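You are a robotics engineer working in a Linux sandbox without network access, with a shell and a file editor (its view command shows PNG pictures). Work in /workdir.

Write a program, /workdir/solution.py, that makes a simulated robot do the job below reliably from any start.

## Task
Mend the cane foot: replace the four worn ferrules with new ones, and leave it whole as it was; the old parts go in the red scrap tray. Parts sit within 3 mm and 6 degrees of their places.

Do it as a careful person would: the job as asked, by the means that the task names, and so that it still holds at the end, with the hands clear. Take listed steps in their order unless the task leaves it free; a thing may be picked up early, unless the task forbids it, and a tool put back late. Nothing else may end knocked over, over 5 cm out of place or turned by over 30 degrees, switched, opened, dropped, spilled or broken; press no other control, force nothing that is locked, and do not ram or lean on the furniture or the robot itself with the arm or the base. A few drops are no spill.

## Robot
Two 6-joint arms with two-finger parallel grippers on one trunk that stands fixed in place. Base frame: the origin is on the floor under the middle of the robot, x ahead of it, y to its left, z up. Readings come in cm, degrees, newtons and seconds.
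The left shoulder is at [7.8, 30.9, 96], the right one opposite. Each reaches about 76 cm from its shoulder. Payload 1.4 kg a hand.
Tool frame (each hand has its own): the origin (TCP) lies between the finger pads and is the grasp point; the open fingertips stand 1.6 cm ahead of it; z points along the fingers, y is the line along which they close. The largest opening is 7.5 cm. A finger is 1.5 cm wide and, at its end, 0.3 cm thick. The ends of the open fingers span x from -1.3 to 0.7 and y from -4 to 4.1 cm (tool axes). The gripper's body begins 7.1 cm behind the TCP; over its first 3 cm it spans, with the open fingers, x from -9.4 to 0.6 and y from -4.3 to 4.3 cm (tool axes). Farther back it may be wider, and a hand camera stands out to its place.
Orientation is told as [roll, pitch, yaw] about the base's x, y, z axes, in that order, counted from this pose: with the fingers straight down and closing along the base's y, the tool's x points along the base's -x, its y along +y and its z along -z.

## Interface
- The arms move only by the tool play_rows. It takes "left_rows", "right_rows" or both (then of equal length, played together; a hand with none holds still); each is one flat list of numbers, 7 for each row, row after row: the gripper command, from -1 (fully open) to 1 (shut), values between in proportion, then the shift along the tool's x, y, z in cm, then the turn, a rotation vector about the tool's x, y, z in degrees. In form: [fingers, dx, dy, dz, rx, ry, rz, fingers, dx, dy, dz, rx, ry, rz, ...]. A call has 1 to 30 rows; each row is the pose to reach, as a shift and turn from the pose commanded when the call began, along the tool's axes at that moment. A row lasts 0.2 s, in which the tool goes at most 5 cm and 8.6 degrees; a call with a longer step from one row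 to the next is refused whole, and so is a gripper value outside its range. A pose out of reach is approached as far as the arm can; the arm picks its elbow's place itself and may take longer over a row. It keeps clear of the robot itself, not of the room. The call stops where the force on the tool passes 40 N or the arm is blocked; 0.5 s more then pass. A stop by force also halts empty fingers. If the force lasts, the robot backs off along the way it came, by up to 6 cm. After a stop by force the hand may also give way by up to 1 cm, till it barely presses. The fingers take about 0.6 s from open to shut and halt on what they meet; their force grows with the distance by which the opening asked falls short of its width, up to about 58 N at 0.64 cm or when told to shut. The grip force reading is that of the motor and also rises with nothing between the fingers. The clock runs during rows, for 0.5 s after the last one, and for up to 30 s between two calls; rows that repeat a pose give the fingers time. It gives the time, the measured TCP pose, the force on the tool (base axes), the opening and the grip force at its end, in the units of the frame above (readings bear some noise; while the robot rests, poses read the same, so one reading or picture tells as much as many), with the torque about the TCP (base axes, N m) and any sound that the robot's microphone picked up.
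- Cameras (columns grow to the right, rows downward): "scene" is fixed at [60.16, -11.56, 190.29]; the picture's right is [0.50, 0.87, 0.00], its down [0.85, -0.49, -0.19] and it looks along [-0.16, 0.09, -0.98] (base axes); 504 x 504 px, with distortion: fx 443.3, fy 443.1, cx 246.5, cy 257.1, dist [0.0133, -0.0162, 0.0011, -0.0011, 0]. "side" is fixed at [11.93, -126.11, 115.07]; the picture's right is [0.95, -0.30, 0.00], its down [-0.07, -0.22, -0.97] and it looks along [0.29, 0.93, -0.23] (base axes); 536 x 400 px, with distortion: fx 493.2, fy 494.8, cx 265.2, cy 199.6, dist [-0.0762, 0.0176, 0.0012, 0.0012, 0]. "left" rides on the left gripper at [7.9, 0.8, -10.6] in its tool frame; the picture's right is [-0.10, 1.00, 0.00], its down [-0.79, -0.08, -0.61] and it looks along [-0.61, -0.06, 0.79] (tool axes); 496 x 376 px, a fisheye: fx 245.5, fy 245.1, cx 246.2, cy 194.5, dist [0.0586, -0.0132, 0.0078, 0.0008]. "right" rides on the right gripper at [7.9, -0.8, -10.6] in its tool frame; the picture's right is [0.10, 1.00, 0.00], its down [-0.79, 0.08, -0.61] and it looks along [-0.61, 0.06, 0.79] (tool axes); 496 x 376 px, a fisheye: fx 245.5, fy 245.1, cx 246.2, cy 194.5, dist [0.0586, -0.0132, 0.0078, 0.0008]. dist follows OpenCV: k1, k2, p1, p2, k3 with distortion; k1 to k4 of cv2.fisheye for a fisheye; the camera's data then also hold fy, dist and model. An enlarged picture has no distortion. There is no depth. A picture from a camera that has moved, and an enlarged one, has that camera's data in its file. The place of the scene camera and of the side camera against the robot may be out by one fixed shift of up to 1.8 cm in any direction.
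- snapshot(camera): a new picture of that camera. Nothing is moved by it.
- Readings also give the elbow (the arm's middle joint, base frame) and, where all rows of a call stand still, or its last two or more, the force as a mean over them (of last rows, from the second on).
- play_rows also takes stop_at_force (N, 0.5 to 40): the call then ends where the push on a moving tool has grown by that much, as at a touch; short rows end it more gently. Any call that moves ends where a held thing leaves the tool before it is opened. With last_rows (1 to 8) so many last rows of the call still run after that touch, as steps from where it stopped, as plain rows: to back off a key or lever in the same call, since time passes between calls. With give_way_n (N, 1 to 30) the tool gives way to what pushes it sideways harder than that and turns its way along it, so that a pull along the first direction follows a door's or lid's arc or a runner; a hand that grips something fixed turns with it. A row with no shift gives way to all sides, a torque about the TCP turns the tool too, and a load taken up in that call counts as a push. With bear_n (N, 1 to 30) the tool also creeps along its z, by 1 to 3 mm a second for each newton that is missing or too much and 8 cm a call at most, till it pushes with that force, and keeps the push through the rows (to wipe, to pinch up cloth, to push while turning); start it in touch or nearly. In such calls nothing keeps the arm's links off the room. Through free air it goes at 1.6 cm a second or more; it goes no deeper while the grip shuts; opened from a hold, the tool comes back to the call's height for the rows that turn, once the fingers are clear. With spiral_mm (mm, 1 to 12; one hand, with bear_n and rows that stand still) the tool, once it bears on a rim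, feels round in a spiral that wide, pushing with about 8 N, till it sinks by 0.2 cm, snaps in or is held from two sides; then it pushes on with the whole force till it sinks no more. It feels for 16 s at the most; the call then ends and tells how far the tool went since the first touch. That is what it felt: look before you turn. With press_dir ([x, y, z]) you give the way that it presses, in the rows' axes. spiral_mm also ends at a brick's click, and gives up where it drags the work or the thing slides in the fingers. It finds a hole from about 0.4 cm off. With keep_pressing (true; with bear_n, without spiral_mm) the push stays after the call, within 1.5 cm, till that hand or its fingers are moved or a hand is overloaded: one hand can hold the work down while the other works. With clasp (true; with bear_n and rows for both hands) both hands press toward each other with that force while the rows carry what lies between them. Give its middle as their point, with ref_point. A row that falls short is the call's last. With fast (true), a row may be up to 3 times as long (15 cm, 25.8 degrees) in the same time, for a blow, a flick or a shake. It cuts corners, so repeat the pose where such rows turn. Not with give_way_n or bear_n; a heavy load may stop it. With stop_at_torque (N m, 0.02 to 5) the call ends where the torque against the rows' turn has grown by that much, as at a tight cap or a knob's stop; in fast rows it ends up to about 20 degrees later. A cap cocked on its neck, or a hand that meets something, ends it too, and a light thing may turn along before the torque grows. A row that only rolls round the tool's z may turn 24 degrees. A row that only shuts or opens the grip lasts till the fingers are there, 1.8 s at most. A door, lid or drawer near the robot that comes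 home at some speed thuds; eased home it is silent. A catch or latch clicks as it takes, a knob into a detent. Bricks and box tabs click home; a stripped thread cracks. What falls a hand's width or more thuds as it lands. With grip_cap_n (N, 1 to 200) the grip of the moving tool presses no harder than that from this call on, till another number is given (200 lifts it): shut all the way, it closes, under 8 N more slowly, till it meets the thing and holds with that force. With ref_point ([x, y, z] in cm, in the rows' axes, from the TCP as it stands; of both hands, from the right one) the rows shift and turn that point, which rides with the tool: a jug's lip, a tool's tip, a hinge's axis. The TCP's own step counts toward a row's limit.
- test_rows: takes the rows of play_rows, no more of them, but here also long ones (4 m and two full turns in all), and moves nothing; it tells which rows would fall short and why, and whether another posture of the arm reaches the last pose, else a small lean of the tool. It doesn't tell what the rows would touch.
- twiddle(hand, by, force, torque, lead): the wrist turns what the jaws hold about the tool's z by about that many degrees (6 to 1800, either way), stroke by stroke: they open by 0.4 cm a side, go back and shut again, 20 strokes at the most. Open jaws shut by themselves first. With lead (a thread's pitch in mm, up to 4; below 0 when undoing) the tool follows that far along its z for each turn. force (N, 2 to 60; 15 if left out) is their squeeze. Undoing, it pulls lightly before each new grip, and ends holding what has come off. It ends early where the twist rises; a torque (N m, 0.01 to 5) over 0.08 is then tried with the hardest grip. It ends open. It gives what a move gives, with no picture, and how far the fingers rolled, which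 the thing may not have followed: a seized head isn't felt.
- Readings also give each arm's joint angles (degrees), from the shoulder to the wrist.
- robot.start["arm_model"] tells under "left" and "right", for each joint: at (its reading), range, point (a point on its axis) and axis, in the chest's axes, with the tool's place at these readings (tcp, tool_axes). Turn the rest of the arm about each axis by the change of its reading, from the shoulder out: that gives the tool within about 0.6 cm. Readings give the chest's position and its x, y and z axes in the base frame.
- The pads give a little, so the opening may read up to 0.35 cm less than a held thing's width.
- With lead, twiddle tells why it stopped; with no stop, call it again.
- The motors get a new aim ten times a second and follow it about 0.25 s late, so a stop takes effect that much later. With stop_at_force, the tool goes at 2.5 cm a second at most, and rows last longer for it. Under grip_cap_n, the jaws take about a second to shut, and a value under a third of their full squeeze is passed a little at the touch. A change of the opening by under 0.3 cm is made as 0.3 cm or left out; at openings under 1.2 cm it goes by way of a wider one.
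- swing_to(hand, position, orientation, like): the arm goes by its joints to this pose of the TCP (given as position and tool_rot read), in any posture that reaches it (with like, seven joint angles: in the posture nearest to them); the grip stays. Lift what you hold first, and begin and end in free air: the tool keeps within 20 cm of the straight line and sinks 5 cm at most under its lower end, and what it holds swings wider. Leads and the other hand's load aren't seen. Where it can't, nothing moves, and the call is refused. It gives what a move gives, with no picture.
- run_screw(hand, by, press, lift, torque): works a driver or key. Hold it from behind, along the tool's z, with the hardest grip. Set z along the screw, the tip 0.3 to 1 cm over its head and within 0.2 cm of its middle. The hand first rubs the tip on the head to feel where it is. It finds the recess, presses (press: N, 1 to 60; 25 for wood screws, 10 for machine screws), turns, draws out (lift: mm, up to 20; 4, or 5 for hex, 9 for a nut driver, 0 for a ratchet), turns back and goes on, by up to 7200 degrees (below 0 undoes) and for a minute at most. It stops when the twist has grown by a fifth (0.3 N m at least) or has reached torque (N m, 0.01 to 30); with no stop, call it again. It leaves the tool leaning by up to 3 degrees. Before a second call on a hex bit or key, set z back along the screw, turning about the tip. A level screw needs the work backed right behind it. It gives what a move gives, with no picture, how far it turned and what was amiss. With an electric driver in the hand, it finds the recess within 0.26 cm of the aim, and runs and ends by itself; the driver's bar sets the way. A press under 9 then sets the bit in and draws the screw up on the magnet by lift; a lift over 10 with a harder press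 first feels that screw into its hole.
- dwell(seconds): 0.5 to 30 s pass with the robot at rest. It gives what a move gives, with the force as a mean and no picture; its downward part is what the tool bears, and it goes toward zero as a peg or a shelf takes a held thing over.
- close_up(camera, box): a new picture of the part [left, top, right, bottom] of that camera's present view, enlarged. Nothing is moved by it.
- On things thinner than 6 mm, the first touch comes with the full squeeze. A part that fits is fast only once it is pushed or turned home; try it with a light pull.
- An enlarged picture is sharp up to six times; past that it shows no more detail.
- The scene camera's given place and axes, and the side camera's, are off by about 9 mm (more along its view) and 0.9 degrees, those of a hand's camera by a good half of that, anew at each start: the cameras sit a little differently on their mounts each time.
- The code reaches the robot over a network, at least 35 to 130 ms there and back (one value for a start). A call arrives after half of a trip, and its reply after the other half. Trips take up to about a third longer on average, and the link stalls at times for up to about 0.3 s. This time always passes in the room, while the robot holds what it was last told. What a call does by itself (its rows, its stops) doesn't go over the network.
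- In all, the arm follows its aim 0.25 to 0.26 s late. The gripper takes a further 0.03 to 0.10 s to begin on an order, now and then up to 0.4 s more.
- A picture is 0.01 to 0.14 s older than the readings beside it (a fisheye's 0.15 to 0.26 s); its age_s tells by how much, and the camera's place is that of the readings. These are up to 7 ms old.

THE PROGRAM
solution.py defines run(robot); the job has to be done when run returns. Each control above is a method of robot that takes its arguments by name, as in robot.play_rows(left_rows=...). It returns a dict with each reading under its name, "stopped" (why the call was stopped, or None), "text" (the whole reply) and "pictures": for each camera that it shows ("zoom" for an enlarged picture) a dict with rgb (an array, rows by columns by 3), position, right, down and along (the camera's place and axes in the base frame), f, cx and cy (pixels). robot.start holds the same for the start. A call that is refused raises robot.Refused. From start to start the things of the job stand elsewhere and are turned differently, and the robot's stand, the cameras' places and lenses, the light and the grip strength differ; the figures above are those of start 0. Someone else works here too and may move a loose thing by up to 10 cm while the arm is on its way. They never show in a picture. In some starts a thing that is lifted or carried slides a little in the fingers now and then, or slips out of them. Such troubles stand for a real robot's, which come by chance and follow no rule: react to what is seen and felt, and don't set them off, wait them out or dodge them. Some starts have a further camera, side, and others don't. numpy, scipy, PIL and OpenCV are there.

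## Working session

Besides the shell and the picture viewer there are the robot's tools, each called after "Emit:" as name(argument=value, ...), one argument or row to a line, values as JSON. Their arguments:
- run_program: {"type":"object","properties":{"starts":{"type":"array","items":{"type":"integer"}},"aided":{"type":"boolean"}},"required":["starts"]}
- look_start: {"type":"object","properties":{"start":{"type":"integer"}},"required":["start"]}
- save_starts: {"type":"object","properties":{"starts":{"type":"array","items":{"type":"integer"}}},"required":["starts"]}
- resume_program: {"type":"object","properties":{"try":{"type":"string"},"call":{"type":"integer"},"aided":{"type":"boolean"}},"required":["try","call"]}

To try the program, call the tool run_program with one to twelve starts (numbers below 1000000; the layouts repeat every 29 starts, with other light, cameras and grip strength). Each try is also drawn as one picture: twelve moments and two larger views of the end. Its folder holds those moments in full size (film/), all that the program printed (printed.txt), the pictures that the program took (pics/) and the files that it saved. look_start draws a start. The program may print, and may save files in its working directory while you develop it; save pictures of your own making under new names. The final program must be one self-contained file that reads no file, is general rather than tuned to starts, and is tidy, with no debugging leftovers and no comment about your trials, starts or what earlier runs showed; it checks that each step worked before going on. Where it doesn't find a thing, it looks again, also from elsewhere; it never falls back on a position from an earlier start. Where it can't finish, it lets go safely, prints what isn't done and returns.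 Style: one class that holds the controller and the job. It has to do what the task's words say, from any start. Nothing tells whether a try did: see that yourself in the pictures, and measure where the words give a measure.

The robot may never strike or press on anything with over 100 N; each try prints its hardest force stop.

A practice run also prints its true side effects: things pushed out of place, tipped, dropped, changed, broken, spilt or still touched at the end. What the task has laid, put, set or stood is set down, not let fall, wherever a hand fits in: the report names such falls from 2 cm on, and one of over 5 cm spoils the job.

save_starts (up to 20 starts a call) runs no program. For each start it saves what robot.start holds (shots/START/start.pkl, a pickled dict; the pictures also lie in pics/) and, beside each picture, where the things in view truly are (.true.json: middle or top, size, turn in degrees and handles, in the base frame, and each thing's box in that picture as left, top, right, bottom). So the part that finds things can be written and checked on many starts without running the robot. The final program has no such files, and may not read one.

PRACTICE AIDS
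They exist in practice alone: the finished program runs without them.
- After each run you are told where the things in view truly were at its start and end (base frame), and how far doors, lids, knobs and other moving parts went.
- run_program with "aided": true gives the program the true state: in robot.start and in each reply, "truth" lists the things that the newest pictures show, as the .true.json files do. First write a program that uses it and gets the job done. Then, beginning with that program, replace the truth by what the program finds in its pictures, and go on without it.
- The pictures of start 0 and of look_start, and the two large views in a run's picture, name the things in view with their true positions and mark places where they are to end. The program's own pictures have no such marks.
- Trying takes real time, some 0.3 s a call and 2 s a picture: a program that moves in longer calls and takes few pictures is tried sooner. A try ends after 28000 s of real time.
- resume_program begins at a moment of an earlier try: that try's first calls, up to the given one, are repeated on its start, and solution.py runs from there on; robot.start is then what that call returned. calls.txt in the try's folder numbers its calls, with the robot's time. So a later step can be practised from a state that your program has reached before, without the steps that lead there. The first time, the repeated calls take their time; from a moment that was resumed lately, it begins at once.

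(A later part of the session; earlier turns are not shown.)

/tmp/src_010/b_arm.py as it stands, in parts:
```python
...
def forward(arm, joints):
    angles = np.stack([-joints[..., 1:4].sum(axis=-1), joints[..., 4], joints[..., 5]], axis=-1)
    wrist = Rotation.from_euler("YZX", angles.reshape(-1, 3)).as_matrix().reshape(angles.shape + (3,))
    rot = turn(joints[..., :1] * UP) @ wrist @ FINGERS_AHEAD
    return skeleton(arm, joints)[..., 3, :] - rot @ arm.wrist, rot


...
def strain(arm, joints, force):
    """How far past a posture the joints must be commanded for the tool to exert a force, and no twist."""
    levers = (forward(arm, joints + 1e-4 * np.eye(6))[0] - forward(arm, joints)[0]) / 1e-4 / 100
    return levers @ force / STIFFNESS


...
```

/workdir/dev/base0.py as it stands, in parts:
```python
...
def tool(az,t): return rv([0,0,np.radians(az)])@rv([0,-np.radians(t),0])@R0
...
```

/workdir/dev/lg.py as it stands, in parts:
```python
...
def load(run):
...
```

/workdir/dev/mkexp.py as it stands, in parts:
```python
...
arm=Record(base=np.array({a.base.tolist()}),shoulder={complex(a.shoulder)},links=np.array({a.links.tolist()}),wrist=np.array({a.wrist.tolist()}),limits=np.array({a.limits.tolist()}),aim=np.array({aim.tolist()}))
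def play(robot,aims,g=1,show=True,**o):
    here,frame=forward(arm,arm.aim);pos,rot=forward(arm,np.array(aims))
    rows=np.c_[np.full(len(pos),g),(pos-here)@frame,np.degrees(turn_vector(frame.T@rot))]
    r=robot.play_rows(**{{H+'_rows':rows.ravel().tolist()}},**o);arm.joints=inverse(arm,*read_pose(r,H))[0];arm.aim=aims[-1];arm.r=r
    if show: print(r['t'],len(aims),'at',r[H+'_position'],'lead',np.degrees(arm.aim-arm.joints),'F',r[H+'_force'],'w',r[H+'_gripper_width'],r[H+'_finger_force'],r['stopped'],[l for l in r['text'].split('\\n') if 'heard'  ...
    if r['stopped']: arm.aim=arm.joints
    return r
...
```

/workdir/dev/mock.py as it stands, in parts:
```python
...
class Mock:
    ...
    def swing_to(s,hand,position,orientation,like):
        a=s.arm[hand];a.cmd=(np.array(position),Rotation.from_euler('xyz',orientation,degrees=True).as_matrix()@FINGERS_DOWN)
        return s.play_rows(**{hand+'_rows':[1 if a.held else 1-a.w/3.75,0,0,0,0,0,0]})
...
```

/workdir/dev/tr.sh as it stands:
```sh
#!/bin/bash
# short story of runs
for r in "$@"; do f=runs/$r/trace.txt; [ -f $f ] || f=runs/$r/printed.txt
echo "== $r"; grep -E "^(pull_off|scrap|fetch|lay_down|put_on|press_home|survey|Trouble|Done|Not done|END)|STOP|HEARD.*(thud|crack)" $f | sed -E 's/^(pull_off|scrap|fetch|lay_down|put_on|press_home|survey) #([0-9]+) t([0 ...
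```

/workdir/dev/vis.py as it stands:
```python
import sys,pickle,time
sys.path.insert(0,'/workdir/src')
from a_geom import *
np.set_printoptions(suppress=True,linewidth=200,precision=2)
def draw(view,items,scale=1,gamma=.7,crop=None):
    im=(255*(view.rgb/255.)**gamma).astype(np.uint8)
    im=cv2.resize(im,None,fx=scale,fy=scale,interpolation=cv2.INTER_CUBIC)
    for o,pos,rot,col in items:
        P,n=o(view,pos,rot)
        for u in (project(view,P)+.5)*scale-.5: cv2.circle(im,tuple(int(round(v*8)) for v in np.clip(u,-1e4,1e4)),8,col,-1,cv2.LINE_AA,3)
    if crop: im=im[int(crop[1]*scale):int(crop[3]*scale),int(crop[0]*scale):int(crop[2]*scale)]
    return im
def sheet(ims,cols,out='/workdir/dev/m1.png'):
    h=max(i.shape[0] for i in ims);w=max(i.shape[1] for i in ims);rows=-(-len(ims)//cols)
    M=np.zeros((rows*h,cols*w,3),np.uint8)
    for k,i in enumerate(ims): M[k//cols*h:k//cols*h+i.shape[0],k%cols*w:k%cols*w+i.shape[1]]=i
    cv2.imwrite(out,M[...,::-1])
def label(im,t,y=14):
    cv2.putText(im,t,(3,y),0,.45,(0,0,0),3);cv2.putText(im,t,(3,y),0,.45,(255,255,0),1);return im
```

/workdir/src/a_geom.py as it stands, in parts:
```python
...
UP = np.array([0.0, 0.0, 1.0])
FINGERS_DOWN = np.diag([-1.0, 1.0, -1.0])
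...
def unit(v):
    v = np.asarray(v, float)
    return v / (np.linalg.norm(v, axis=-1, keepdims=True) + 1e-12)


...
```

Emit:
resume_program(
  try="014_start21",
  call=48,
  aided=true,
)

```text
start 21: the program ran to its end; ended at 109 s after 18 calls; force stops 0; side effects: quad worn is still touched; picture: runs/017_start21/film.png
truly, at the start (base frame, cm): new ferrule middle [55.5, 26.8, 75.4], turned -30.0 degrees; new ferrule middle [42.8, 30.0, 75.4], turned -151.0 degrees; new ferrule middle [48.1, 16.2, 75.4], turned -169.0 degrees; new ferrule middle [43.3, 53.7, 75.4], turned 38.0 degrees; worn ferrule middle [37.5, -4.5, 84.4], turned -90.0 degrees; worn ferrule middle [49.5, -4.5, 84.4], turned -90.0 degrees; worn ferrule middle [37.5, -21.5, 84.4], turned -90.0 degrees; worn ferrule middle [49.5, -21.5, 84.4], turned -90.0 degrees; red scrap tray top [48.9, -30.7, 74.4], turned 23.0 degrees; peg board middle [45.0, 42.0, 75.3], turned -90.0 degrees; scrap tray middle [48.9, -30.7, 75.7], turned 23.0 degrees
truly, at the end (base frame, cm): new ferrule middle [55.5, 26.8, 75.4], turned -30.0 degrees; new ferrule middle [42.8, 30.0, 75.4], turned -151.0 degrees; new ferrule middle [48.1, 16.2, 75.4], turned -169.0 degrees; new ferrule middle [43.3, 53.7, 75.4], turned 38.0 degrees; worn ferrule middle [50.8, -30.7, 76.4], turned -98.0 degrees; worn ferrule middle [49.2, -4.7, 100.7], turned -89.0 degrees; worn ferrule middle [44.2, -31.2, 76.4], turned -90.0 degrees; worn ferrule middle [48.8, -35.4, 76.4], turned -90.0 degrees; red scrap tray top [48.9, -30.7, 74.4], turned 23.0 degrees; cane leaflet middle [73.8, 3.4, 87.3], turned -91.0 degrees; peg board middle [45.0, 42.0, 75.3], turned -90.0 degrees; scrap tray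 middle [48.9, -30.7, 75.7], turned 23.0 degrees
8 at [49.4, -4.51, 86.04] lead [-0.   8.9  5.4  6.9  0.4 -0. ] F [-5.2, -2.8, -21.4] w 3.06 52.9 None []
    F 27 moved [0.  0.4 0.2 0.1 0.  0.1] tq [0.12, -0.12, 0.04] []
85.5 8 at [49.23, -4.57, 85.62] lead [-0.1 10.3  6.2  7.7  0.6  0.1] F [1.0, 0.2, 0.1] w 3.06 53.3 stopped in row 8 (right hand): the arm was blocked; the commanded pose is now the measured one []
    F 30 moved [ 0.1  0.   0.   0.1 -0.1  0. ] tq [-0.09, 0.1, 0.03] ['stops so far: 1', 'stopped in row 8 (right hand): the arm was blocked; the commanded pose is now the measured one']
sync 86.2 [49.2, -4.61, 85.52] [1.0, -20.9, 29.5] [-0.4, -0.7, 0.3] None 3.06
88.3 8 at [49.13, -4.65, 85.33] lead [-0.1 -3.1 -2.2 -2.5  0.   0. ] F [1.7, 0.8, 9.8] w 3.06 53.1 None []
    F -10 moved [ 0.1 -0.3  0.1 -0.1 -0.2 -0. ] tq [-0.03, 0.06, 0.04] ['stops so far: 1']
90.5 8 at [49.1, -4.7, 85.2] lead [-0.1 -5.1 -3.2 -4.1 -0.1  0.1] F [4.3, 3.0, 15.9] w 3.06 53.2 None []
    F -16 moved [ 0.1 -0.4 -0.1  0.  -0.1 -0.2] tq [0.0, 0.0, 0.02] ['stops so far: 1']
92.6 8 at [49.01, -4.79, 85.09] lead [-0.1 -6.6 -3.7 -5.2 -0.1 -0. ] F [3.2, 2.0, 19.7] w 3.06 52.6 None []
    F -20 moved [ 0.1 -0.3 -0.5  0.1 -0.3 -0.1] tq [-0.06, -0.04, -0.04] ['stops so far: 1']
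94.8 8 at [48.86, -4.9, 84.92] lead [-0.1 -7.9 -4.3 -6.2 -0.2  0.1] F [-1.2, 0.1, 20.8] w 3.06 52.9 None []
    F -24 moved [ 0.1 -0.4 -0.7 -0.  -0.2 -0.2] tq [-0.05, -0.09, 0.0] ['stops so far: 1']
96.9 8 at [48.78, -4.95, 84.79] lead [-0.1 -8.8 -4.9 -6.8 -0.2  0.1] F [0.7, 0.8, 25.0] w 3.06 53.2 None []
    F -27 moved [ 0.1 -0.5 -0.7 -0.2 -0.2 -0.2] tq [-0.11, -0.15, -0.04] ['stops so far: 1']
99.0 8 at [48.66, -5.01, 84.32] lead [-0.1 -9.3 -5.5 -7.5 -0.3  0.1] F [1.0, 0.8, 26.6] w 3.06 52.8 None []
    F -30 moved [ 0.1 -1.1 -0.8 -0.2 -0.2 -0.2] tq [-0.04, -0.25, -0.04] ['stops so far: 1']
100.7 8 at [49.17, -4.64, 85.41] lead [ -0.1 -11.4  -6.5  -8.9  -0.4  -0.1] F [-2.2, -0.8, 3.3] w 3.06 53.7 stopped in row 6 (right hand): the arm was blocked; the commanded pose is now the measured one []
    F -33 moved [ 0.1  0.  -0.5  0.4 -0.2 -0.1] tq [-0.1, -0.2, -0.02] ['stops so far: 2', 'stopped in row 6 (right hand): the arm was blocked; the commanded pose is now the measured one']
sync 101.4 [49.24, -4.63, 85.51] [0.9, -21.1, 29.5] [-0.7, 0.0, -0.5] None 3.06
106.0 [49.08, -4.8, 85.93] [0.8, -15.9, 29.6] [-11.5, -5.9, -22.0] None ['stops so far: 2']
109.1 [48.77, -5.03, 101.74] [0.8, -22.8, 29.6] [-4.4, -2.4, -0.7] None ['heard: pop', 'stops so far: 2']
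```

```bash
cd /workdir && cat runs/017_start21/printed.txt | cut -c1-220 | head -14; tail -5 runs/017_start21/calls.txt; python - <<'EOF'
import sys; sys.path.insert(0,'/workdir/dev')
from lg import *
np.set_printoptions(suppress=True,precision=1,linewidth=200)
# for all runs: first tug results
import glob,os
for run in sorted(os.listdir('runs')):
    if not os.path.exists(f'runs/{run}/log.pkl') or not run.startswith(('010','014')): continue
    try: V,F,P=load(run)
    except Exception as e: print(run,e); continue
    txt=open(f'runs/{run}/printed.txt').read()
    import re
    print(run,[ (m.group(1)) for m in re.finditer(r'(?:HEARD|STOP) (\d+) .*(pop|snap)',txt)], txt.count('STOP'))
EOF
```

```text
72.1 1 at [49.24, -4.67, 85.59] lead [-0.1  1.8  0.6 -0.3  0.8 -0.2] F [3.5, 2.4, -0.6] w 3.06 52.7 None []
74.2 8 at [49.3, -4.6, 85.7] lead [-0.   3.4  1.9  2.6  0.2  0. ] F [-0.1, 0.7, -4.8] w 3.06 52.9 None []
    F 10 moved [ 0.   0.   0.1  0.  -0.   0. ] tq [-0.1, -0.07, -0.02] []
76.4 8 at [49.35, -4.6, 85.83] lead [-0.   5.3  3.2  4.1  0.3 -0. ] F [-2.8, -1.1, -11.4] w 3.06 52.9 None []
    F 16 moved [ 0.   0.2  0.1  0.1 -0.   0.1] tq [-0.01, -0.16, -0.02] []
78.5 8 at [49.33, -4.5, 85.93] lead [-0.1  6.5  4.2  4.9  0.3 -0.1] F [4.3, 2.0, -12.6] w 3.06 53.2 None []
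    F 20 moved [0.1 0.4 0.  0.2 0.  0.2] tq [-0.11, 0.08, -0.02] []
80.7 8 at [49.37, -4.5, 85.99] lead [-0.1  7.9  5.   6.   0.4 -0. ] F [3.8, 1.5, -17.3] w 3.06 53.1 None []
    F 24 moved [0.1 0.4 0.1 0.2 0.  0.2] tq [-0.04, 0.06, 0.02] []
82.8 8 at [49.4, -4.51, 86.04] lead [-0.   8.9  5.4  6.9  0.4 -0. ] F [-5.2, -2.8, -21.4] w 3.06 52.9 None []
    F 27 moved [0.  0.4 0.2 0.1 0.  0.1] tq [0.12, -0.12, 0.04] []
85.5 8 at [49.23, -4.57, 85.62] lead [-0.1 10.3  6.2  7.7  0.6  0.1] F [1.0, 0.2, 0.1] w 3.06 53.3 stopped in row 8 (right hand): the arm was blocked; the commanded pose is now the measured one []
    F 30 moved [ 0.1  0.   0.   0.1 -0.1  0. ] tq [-0.09, 0.1, 0.03] ['stops so far: 1', 'stopped in row 8 (right hand): the arm was blocked; the commanded pose is now the measured one']
sync 86.2 [49.2, -4.61, 85.52] [1.0, -20.9, 29.5] [-0.4, -0.7, 0.3] None 3.06
62 99.0 s play_rows
63 100.7 s play_rows
64 101.4 s swing_to
65 106.0 s play_rows
66 109.1 s play_rows
010_start0 ['13', '24', '37', '48'] 0
010_start1 ['14', '25', '36', '47'] 0
010_start12 ['14', '26', '37', '49'] 0
010_start16 ['13', '25', '37', '49', '103', '161', '280'] 2
010_start4 ['13', '24', '36', '112'] 8
010_start9 ['14', '25', '38', '50'] 0
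014_start0 ['13', '24', '35', '47', '105', '146', '184', '227'] 0
014_start1 ['13', '25', '45', '57', '127', '170', '223', '274'] 1
014_start12 ['13', '25', '37', '49', '217'] 1
014_start16 ['13', '25', '36', '48', '106', '152', '198', '238'] 0
014_start18 ['13', '25', '37', '49', '100', '144', '185', '225'] 1
014_start21 ['14', '26', '37', '114', '182', '229', '272', '309'] 10
014_start4 ['13', '25', '37', '50', '132', '165', '191', '229'] 3
014_start9 ['13', '25', '48', '60', '119', '307'] 4
```

```bash
cd /workdir && cat > /tmp/x4.py <<'EOF'
def run(robot):
    r=play(robot,[arm.aim])
    q=arm.joints;q0=q
    def sync():
        p,R=forward(arm,q0)
        e=Rotation.from_matrix(R@FINGERS_DOWN.T).as_euler('xyz',degrees=True)
        r=robot.swing_to(hand=H,position=p.tolist(),orientation=e.tolist());arm.aim=q0
        print('sync',r['t'],r[H+'_position'],r[H+'_tool_rot'],r[H+'_force'],r['stopped'],r[H+'_gripper_width'])
    for F,hold in ((28,3),(28,8),(34,3),(34,8),(40,3),(40,8),(46,8)):
        goal=q0+strain(arm,q,F*UP)
        r=play(robot,list(np.linspace(arm.aim,goal,8)[1:])+[goal]*hold,bear_n=30,press_dir=(forward(arm,arm.aim)[1].T@UP).tolist(),keep_pressing=True)
        print('    F',F,hold,'moved',np.degrees(arm.joints-q),'tq',r[H+'_wrist_torque'],[l for l in r['text'].split('\n') if not l.startswith(('left','right','chest','t:'))][:3])
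        if r[H+'_position'][2]>88: break
        sync()
EOF
python dev/mkexp.py 014_start21 48 right /tmp/x4.py
```

```text
(no output)
```

Emit:
resume_program(
  try="014_start21",
  call=48,
)

```text
start 21: the program ran to its end; ended at 75 s after 2 calls; force stops 0; side effects: quad worn is still touched; picture: runs/018_start21/film.png
truly, at the start (base frame, cm): new ferrule middle [55.5, 26.8, 75.4], turned -30.0 degrees; new ferrule middle [42.8, 30.0, 75.4], turned -151.0 degrees; new ferrule middle [48.1, 16.2, 75.4], turned -169.0 degrees; new ferrule middle [43.3, 53.7, 75.4], turned 38.0 degrees; worn ferrule middle [37.5, -4.5, 84.4], turned -90.0 degrees; worn ferrule middle [49.5, -4.5, 84.4], turned -90.0 degrees; worn ferrule middle [37.5, -21.5, 84.4], turned -90.0 degrees; worn ferrule middle [49.5, -21.5, 84.4], turned -90.0 degrees; red scrap tray top [48.9, -30.7, 74.4], turned 23.0 degrees; peg board middle [45.0, 42.0, 75.3], turned -90.0 degrees; scrap tray middle [48.9, -30.7, 75.7], turned 23.0 degrees
truly, at the end (base frame, cm): new ferrule middle [55.5, 26.8, 75.4], turned -30.0 degrees; new ferrule middle [42.8, 30.0, 75.4], turned -151.0 degrees; new ferrule middle [48.1, 16.2, 75.4], turned -169.0 degrees; new ferrule middle [43.3, 53.7, 75.4], turned 38.0 degrees; worn ferrule middle [50.8, -30.7, 76.4], turned -98.0 degrees; worn ferrule middle [53.9, -1.9, 102.7], turned -89.0 degrees; worn ferrule middle [44.2, -31.2, 76.4], turned -90.0 degrees; worn ferrule middle [48.8, -35.4, 76.4], turned -90.0 degrees; red scrap tray top [48.9, -30.7, 74.4], turned 23.0 degrees; cane leaflet middle [73.8, 3.4, 87.3], turned -91.0 degrees; peg board middle [45.0, 42.0, 75.3], turned -90.0 degrees; scrap tray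 middle [48.9, -30.7, 75.7], turned 23.0 degrees
72.1 1 at [49.24, -4.67, 85.59] lead [-0.1  1.8  0.6 -0.3  0.8 -0.2] F [3.5, 2.4, -0.6] w 3.06 52.7 None []
74.6 10 at [53.43, -2.25, 103.61] lead [  0.   -0.2 -11.   11.8   0.3   0.1] F [-5.1, -2.3, -4.8] w 3.06 52.9 None ['heard: pop']
    F 28 3 moved [-0.   9.8 16.9 -4.6  0.1  0.1] tq [0.01, -0.11, -0.05] ['heard: pop']
```

```bash
cd /workdir && dev/tr.sh 014_start4 014_start12 014_start9; grep -n -A14 "^fetch #75" runs/014_start4/printed.txt | cut -c1-200; cat /tmp/p1.py
```

```text
== 014_start4
pull#8 scrap#14 pull#19 scrap#26 pull#31 scrap#38 pull#43 STOP 50 (left hand): the arm was blocked ['heard: pop'] scrap#51 survey#56 fetch#75 Trouble: something holds the left arm back survey#80 fetch#99 lay#104 fetch#108 put_on#114 press#126 fetch#134 put_on#139 press#158 fetch#167 put_on#172 press#184 STOP 191 (left hand): the arm was blocked ['heard: snap'] fetch#193 put_on#198 press#222 STOP 229 (left hand): the arm was blocked ['heard: snap'] survey#231 Done: four new ferrules are fitted, and the worn ones are in the scrap tray. END calls 234 t 382 cpu 71 wall 1063 
== 014_start12
pull#8 scrap#14 pull#19 scrap#26 pull#31 scrap#38 pull#43 scrap#50 survey#55 fetch#64 lay#70 STOP 72 (right hand): the held thing left the tool ['heard: thud, thud'] Trouble: the right arm was (right hand): the held thing left the tool survey#74 fetch#107 Trouble: a ferrule is not where it was seen survey#110 fetch#144 lay#150 survey#154 fetch#189 put_on#198 press#210 fetch#219 Trouble: a ferrule is not where it was seen survey#222 fetch#257 Trouble: a ferrule is not where it was seen survey#260 fetch#301 Trouble: no way to pick up a ferrule survey#301 fetch#342 Trouble: no way to pick up a ferrule survey#342 fetch#383 Trouble: no way to pick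 up a ferrule survey#383 fetch#424 Trouble: no way to pick up a ferrule survey#424 fetch#465 Trouble: no way to pick up a ferrule survey#465 END calls 480 t 627 cpu 234 wall 1646 
== 014_start9
pull#8 scrap#14 pull#19 scrap#26 pull#31 Trouble: no ferrule is to be seen on a leg survey#34 pull#39 STOP 46 (right hand): the arm was blocked [] STOP 48 (right hand): the arm was blocked ['heard: pop'] scrap#49 pull#54 scrap#61 survey#66 fetch#71 STOP 75 (left hand): the force on the tool passed its limit at 40 N (the readings are from after the stop) [] Trouble: the left arm was (left hand): the force on the tool passed its limit at 40 N (the readings are from after the stop) survey#76 fetch#81 lay#86 fetch#90 put_on#97 press#113 fetch#121 lay#127 fetch#131 put_on#139 Trouble: the bare leg is not to be seen lay#166 survey#170 press#175 Trouble: no ferrule is to be seen on a leg survey#177 fetch#182 put_on#188 Trouble: a ferrule has shifted in the fingers lay#205 survey#209 press#214 Trouble: no ferrule is to be seen on a leg survey#217 fetch#222 put_on#228 Trouble: the bare leg is not to be seen lay#239 survey#243 press#248 Trouble: no ferrule is to be seen on a leg survey#250 fetch#255 Trouble: a ferrule is not where it was seen survey#258 fetch#263 lay#268 fetch#272 put_on#280 press#301 fetch#309 STOP 315 (right hand): the held thing left the tool [] Trouble: the right hand shut on 0.0 cm, which is no ferrule survey#317 fetch#345 END calls 345 t 622 cpu 131 wall 1548 
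91:fetch #75 t106 [28.98 30.06 75.25] [40.47 20.06 84.19]
92-plan_pick #75 t106 [28.98 30.06 75.25] [40.47 20.06 84.19]
93-   -> left hold [0.6  0.   1.37] [-0.77 -0.   -0.64] cpu 3.5
94-    76 t115 l at [28.05 31.06 80.94] t -32 az 127 miss [-0.18  0.01 -0.15] F [-0.6, 0.1, 2.8] w 7.49
95-      loose#77 0.82 at [28.59 29.47 74.04] d [-0.39 -0.59 -1.2 ] axis [-0.57  0.81  0.1 ]
96-Trouble: something holds the left arm back
97-recover #79 t118
98-    80 t120 l at [28.35 31.21 85.02] t -32 az 127 miss [0.24 0.17 0.24] F [-0.6, -0.7, -4.0] w 4.79 touch
99-survey #80 t120
100-    81 t125 l at [ 22.51  16.2  102.91] t 19 az -40 miss [-0.09  0.1   0.35] F [0.0, 0.4, -3.8] w 4.79
101-      tray#82 namespace(pos=array([55.97, 31.79, 73.79]), yaw=np.float64(2.7048823431275557), share=0.8156934306569343)
102-      loose#83 0.96 at [22.   45.96 75.3 ] d [ 0.34 -0.04  0.01] axis [-0.97 -0.19  0.16]
103-      loose#84 0.97 at [23.62 62.69 75.15] d [-0.04  0.02 -0.14] axis [ 0.36 -0.92  0.14]
104-      loose#85 0.96 at [61.78 29.94 75.38] d [0.11 0.27 0.09] axis [0.01 0.   1.  ]
105-      loose#86 0.97 at [53.22 31.82 75.32] d [0.22 0.49 0.03] axis [ 0. -0.  1.]
import sys; sys.path.insert(0,'/workdir/dev')
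from lg import *
np.set_printoptions(suppress=True, linewidth=200, precision=2)
import pickle
run,n=sys.argv[1],int(sys.argv[2])
s=int(run.split('start')[1])%29
start=pickle.load(open(f'/workdir/shots/{s}/start.pkl','rb'))
V,F,P=load(run)
for e in P:
    if e[1] in (n-1,n,n+1,n+2):
        arm=arm_geometry(start,e[2])
        pos,rot=forward(arm,e[3])
        print(e[1],e[2],len(e[3]))
        if e[1]==n:
            for p,j in zip(pos,e[3]): print('   ',p,np.degrees(j))
        print('  end',np.degrees(e[4]),{k:v for k,v in e[5].items() if k.startswith(e[2]) or k=='t'})
```

```bash
cd /workdir && python /tmp/p1.py 014_start4 78 | cut -c1-330 | head -30; python dev/lg.py 3 400 014_start4 77 -77; python - <<'EOF'
import sys; sys.path.insert(0,'/workdir/dev')
from lg import *
V,F,P=load('014_start4')
print([(t['centre'],t['tilt']) for t in V[77].truth if 'new' in t['name']])
EOF
```

```text
78 left 6
    [27.94 30.71 79.87] [  37.4    77.44 -143.04  -25.11  -33.13  -88.9 ]
    [27.87 30.64 78.27] [  37.77   71.39 -143.36  -19.32  -33.81  -88.05]
    [28.16 30.76 76.72] [  37.93   65.17 -142.64  -13.78  -34.49  -87.2 ]
    [28.4  30.87 75.48] [  38.05   60.27 -141.75   -9.76  -35.    -86.54]
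    [28.37 30.81 74.84] [  38.1    57.82 -141.47   -7.83  -35.26  -86.21]
    [28.37 30.81 74.84] [  38.1    57.82 -141.47   -7.83  -35.26  -86.21]
  end [  37.26   80.99 -142.51  -28.35  -32.3   -89.94] {'t': 117.5, 'left_position': [28.12, 31.01, 80.79], 'left_tool_rot': [-0.2, 32.3, 127.1], 'left_force': [-1.6, 1.3, 1.9], 'left_wrist_torque': [0.11, -0.01, -0.08], 'left_gripper_width': 4.79, 'left_finger_force': 0.0, 'left_joint angles': [-37.3, 9.0, 0.0, 156.2, 14.7, 57
80 left 4
  end [  37.26   92.67 -138.91  -42.92  -32.2   -90.15] {'t': 119.8, 'left_position': [28.35, 31.21, 85.02], 'left_tool_rot': [-0.9, 32.2, 126.9], 'left_force': [-0.6, -0.7, -4.0], 'left_wrist_torque': [0.04, -0.04, 0.02], 'left_gripper_width': 4.79, 'left_finger_force': 0.1, 'left_joint angles': [-37.4, -2.6, 0.0, 152.6, 29.3, 
[([8.9, 57.0, 76.0], 59), ([23.6, 62.5, 75.4], 82), ([22.0, 45.8, 75.4], 81), ([28.9, 29.8, 75.4], 82)]
```

View /workdir/dev/m1.png

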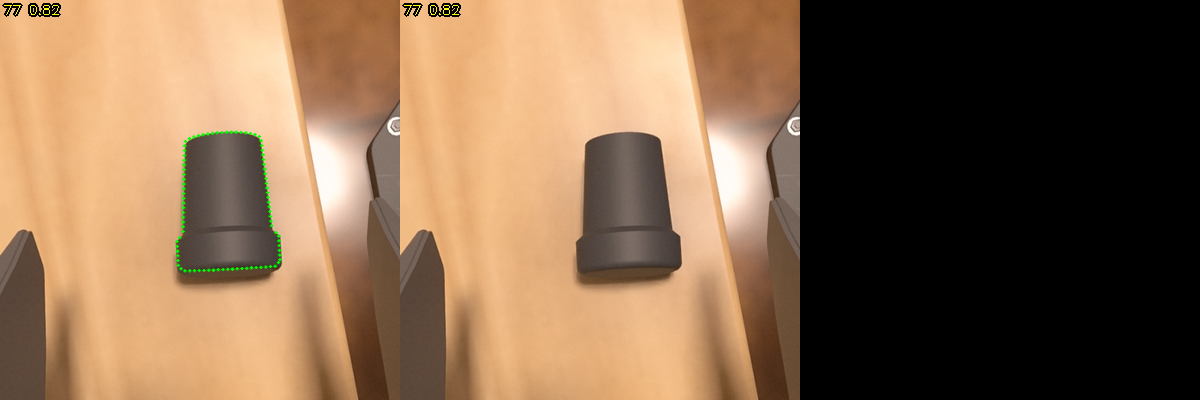

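```bash
cd /workdir && cat > dev/fz.py <<'EOF'
import sys; sys.path.insert(0,'/workdir/dev')
from lg import *
np.set_printoptions(suppress=True,precision=2,linewidth=200,sign=' ')
# hand-camera fits of loose ferrules against the truth
for run in sys.argv[1:]:
    V,F,P=load(run)
    for f in F:
        if f.kind=='ferrule' and 'rots' not in f.args and V[f.n].camera!='scene' and np.allclose(f.args['spread'][:1],1) and V[f.n].truth:
            ts=[t for t in V[f.n].truth if 'ferrule' in t['name']]
            if not ts: continue
            t=min(ts,key=lambda t:np.linalg.norm(np.array(t['centre'])-f.pos));v=V[f.n];d=f.pos-t['centre'];w=unit(f.pos-v.pos)
            print(run[4:],f.n,v.camera[0],'s%.2f'%f.score,'seen-true',d,'along %.2f'%(d@w),'seen-exp z %.2f'%(f.pos-f.args['pos'])[2],'tilt %d/%d'%(np.degrees(np.arccos(f.axis[2])),t['tilt']),'tool %d'%np.degrees(np.arcsin(-v.tool[1][2,0])))
EOF
python dev/fz.py 014_start{0,1,4,9,16,18,21,12}
```

```text
start0 63 l s0.86 seen-true [ 0.46 -1.    0.83] along 0.65 seen-exp z 0.89 tilt 83/82 tool 45
start0 74 r s0.83 seen-true [-0.05 -1.09 -0.49] along 0.54 seen-exp z -0.36 tilt 79/82 tool -31
start0 110 l s0.90 seen-true [ 0.1  -0.42 -0.1 ] along 0.31 seen-exp z 0.03 tilt 80/82 tool 17
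start0 121 r s0.81 seen-true [ 0.   -1.12 -0.61] along 0.71 seen-exp z -0.49 tilt 79/82 tool -31
start0 151 l s0.93 seen-true [ 0.2   0.68  0.03] along 0.45 seen-exp z 0.14 tilt 83/82 tool 15
start0 163 r s0.82 seen-true [ 0.04 -1.08 -0.74] along 0.80 seen-exp z -0.62 tilt 78/82 tool -31
start0 189 l s0.87 seen-true [ 0.48  0.2  -0.07] along 0.19 seen-exp z 0.05 tilt 81/82 tool 17
start0 200 r s0.80 seen-true [ 0.08 -1.07 -0.73] along 0.80 seen-exp z -0.61 tilt 78/82 tool -31
start1 71 l s0.91 seen-true [-0.29 -0.02 -0.36] along 0.35 seen-exp z -0.49 tilt 81/82 tool 13
start1 83 r s0.83 seen-true [-1.    1.19 -0.37] along 0.37 seen-exp z -0.49 tilt 77/82 tool -36
start1 132 l s0.87 seen-true [-0.1  -0.07 -0.36] along 0.30 seen-exp z -0.48 tilt 79/82 tool 13
start1 143 r s0.82 seen-true [-0.9   1.29 -0.38] along 0.37 seen-exp z -0.50 tilt 77/82 tool -36
start1 175 l s0.84 seen-true [-0.22 -0.81 -0.15] along 0.71 seen-exp z -0.31 tilt 109/112 tool 28
start1 186 r s0.77 seen-true [-0.82  1.   -0.41] along 0.36 seen-exp z -0.54 tilt 77/82 tool -36
start1 228 l s0.82 seen-true [ 0.21 -0.33 -0.36] along 0.35 seen-exp z -0.47 tilt 83/82 tool 21
start1 239 r s0.84 seen-true [ 0.01  1.55  0.89] along 0.29 seen-exp z 0.77 tilt 80/82 tool 28
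start1 250 r s0.83 seen-true [ 0.1  -1.17 -0.13] along 0.14 seen-exp z -0.25 tilt 79/82 tool -31
start4 77 l s0.82 seen-true [-0.31 -0.33 -1.36] along 1.35 seen-exp z -1.20 tilt 84/82 tool -31
start4 101 l s0.79 seen-true [-0.22  0.02 -0.25] along 0.08 seen-exp z -0.15 tilt 78/81 tool 10
start4 110 l s0.82 seen-true [-0.23 -0.16 -1.24] along 1.22 seen-exp z -1.09 tilt 83/82 tool -31
start4 136 l s0.83 seen-true [ 0.02 -0.01  0.12] along -0.12 seen-exp z 0.25 tilt 81/82 tool -36
start4 169 l s0.85 seen-true [-0.32 -0.12  0.51] along -0.54 seen-exp z 0.62 tilt 60/59 tool -12
start4 195 l s0.83 seen-true [-0.24 -0.09 -1.36] along 1.35 seen-exp z -1.21 tilt 84/82 tool -32
start9 73 l s0.85 seen-true [-0.28  0.13 -0.39] along 0.10 seen-exp z -0.57 tilt 80/81 tool 29
start9 83 l s0.63 seen-true [-0.1   0.36 -0.45] along 0.37 seen-exp z -0.60 tilt 77/82 tool 16
start9 94 r s0.83 seen-true [-0.29  1.58 -0.29] along 0.27 seen-exp z -0.43 tilt 78/82 tool -32
start9 124 l s0.90 seen-true [-0.6  -0.2  -0.12] along 0.39 seen-exp z -0.26 tilt 84/82 tool 17
start9 135 r s0.85 seen-true [-0.38  1.49 -0.37] along 0.40 seen-exp z -0.51 tilt 77/82 tool -32
start9 184 r s0.68 seen-true [-0.34 -0.28 -0.28] along 0.30 seen-exp z -0.45 tilt 78/82 tool -30
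start9 224 r s0.63 seen-true [-0.27 -0.16 -0.13] along 0.15 seen-exp z -0.30 tilt 79/82 tool -31
start9 257 r s0.56 seen-true [-0.36 -0.12  0.2 ] along -0.18 seen-exp z 0.02 tilt 83/82 tool -30
start9 265 l s0.84 seen-true [-0.22 -0.5  -0.23] along 0.52 seen-exp z -0.44 tilt 83/82 tool 14
start9 276 r s0.83 seen-true [-0.32  1.5  -0.39] along 0.41 seen-exp z -0.54 tilt 76/81 tool -32
start9 311 r s0.65 seen-true [-0.34 -0.3   0.17] along -0.14 seen-exp z -0.01 tilt 83/82 tool -30
start16 62 l s0.85 seen-true [ 0.45 -0.4  -0.05] along 0.35 seen-exp z -0.26 tilt 82/82 tool 20
start16 64 l s0.81 seen-true [ 0.02 -0.25 -0.09] along 0.10 seen-exp z -0.23 tilt 81/82 tool 17
start16 75 r s0.83 seen-true [-0.51  0.74 -0.12] along 0.08 seen-exp z -0.27 tilt 79/82 tool -36
start16 111 l s0.01 seen-true [ 3.89  5.74  0.35] along 2.07 seen-exp z 0.16 tilt 81/82 tool 15
start16 120 l s0.78 seen-true [ 0.58 -0.52  0.15] along 0.31 seen-exp z -0.04 tilt 81/82 tool 15
start16 131 r s0.86 seen-true [-0.55  0.67 -0.15] along 0.16 seen-exp z -0.30 tilt 78/82 tool -36
start16 157 l s0.86 seen-true [ 0.15 -0.74 -0.06] along 0.43 seen-exp z -0.30 tilt 83/82 tool 13
start16 168 r s0.86 seen-true [-0.59  0.87 -0.13] along 0.16 seen-exp z -0.28 tilt 79/82 tool -36
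start16 203 l s0.82 seen-true [ 0.09  0.25 -0.02] along 0.12 seen-exp z -0.21 tilt 79/82 tool 5
start16 214 r s0.85 seen-true [-0.38  0.78 -0.03] along 0.01 seen-exp z -0.18 tilt 79/82 tool -36
start18 63 l s0.66 seen-true [ 0.2   0.22  0.17] along 0.05 seen-exp z 0.41 tilt 82/82 tool 15
start18 74 r s0.88 seen-true [ 0.46 -0.48  0.04] along -0.01 seen-exp z 0.28 tilt 79/81 tool -31
start18 105 l s0.94 seen-true [-0.14 -0.29 -0.27] along 0.26 seen-exp z 0.02 tilt 179/180 tool -33
start18 121 r s0.85 seen-true [ 0.19 -0.25 -0.66] along 0.69 seen-exp z -0.46 tilt 81/82 tool -25
start18 149 l s0.62 seen-true [ 0.39 -0.08  0.28] along 0.10 seen-exp z 0.54 tilt 83/82 tool 29
start18 160 r s0.86 seen-true [ 0.44 -0.46 -0.01] along 0.03 seen-exp z 0.23 tilt 80/82 tool -32
start18 190 l s0.93 seen-true [ 0.1  -0.3  -0.18] along 0.34 seen-exp z 0.03 tilt 80/82 tool 15
start18 201 r s0.86 seen-true [ 0.5  -0.52 -0.  ] along 0.03 seen-exp z 0.24 tilt 80/82 tool -31
start21 130 l s0.59 seen-true [ 0.33 -0.21  0.  ] along 0.16 seen-exp z -0.05 tilt 80/82 tool 14
start21 141 l s0.84 seen-true [ 0.14 -0.27 -0.2 ] along 0.27 seen-exp z -0.25 tilt 84/82 tool -2
start21 153 r s0.76 seen-true [-0.11 -0.02  0.21] along -0.20 seen-exp z 0.16 tilt 82/82 tool -31
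start21 187 l s0.80 seen-true [ 0.44 -0.42 -0.11] along 0.41 seen-exp z -0.14 tilt 82/82 tool 11
start21 198 r s0.90 seen-true [ 0.44  0.17  0.08] along -0.02 seen-exp z 0.03 tilt 81/82 tool -26
start21 234 l s0.88 seen-true [ 0.45  0.05  0.04] along 0.15 seen-exp z -0.04 tilt 82/82 tool 10
start21 246 r s0.80 seen-true [-0.18  0.02 -0.08] along 0.09 seen-exp z -0.13 tilt 79/82 tool -31
start21 277 l s0.77 seen-true [ 0.05 -0.59  0.02] along 0.33 seen-exp z -0.04 tilt 82/82 tool 13
start21 288 r s0.83 seen-true [ 0.35 -0.07  0.28] along -0.26 seen-exp z 0.24 tilt 83/82 tool -21
start12 66 r s0.84 seen-true [ 0.55 -0.23 -0.1 ] along 0.44 seen-exp z 0.08 tilt 81/82 tool 22
start12 109 l s0.54 seen-true [ 0.47 -0.57  0.98] along -0.00 seen-exp z 1.14 tilt 83/82 tool 44
start12 146 l s0.90 seen-true [-0.35 -0.5  -0.69] along 0.69 seen-exp z -0.53 tilt 178/180 tool -31
start12 192 r s0.86 seen-true [-0.3  -0.09 -0.79] along 0.76 seen-exp z -0.68 tilt 79/82 tool -24
start12 194 r s0.85 seen-true [-0.27  0.1  -0.57] along 0.54 seen-exp z -0.49 tilt 80/82 tool -28
start12 221 r s-0.01 seen-true [-17.78   1.11  -0.25] along -0.42 seen-exp z -0.09 tilt 82/82 tool -31
start12 259 l s0.56 seen-true [ 0.57 -0.71  1.11] along 0.19 seen-exp z 1.29 tilt 83/82 tool 45
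```

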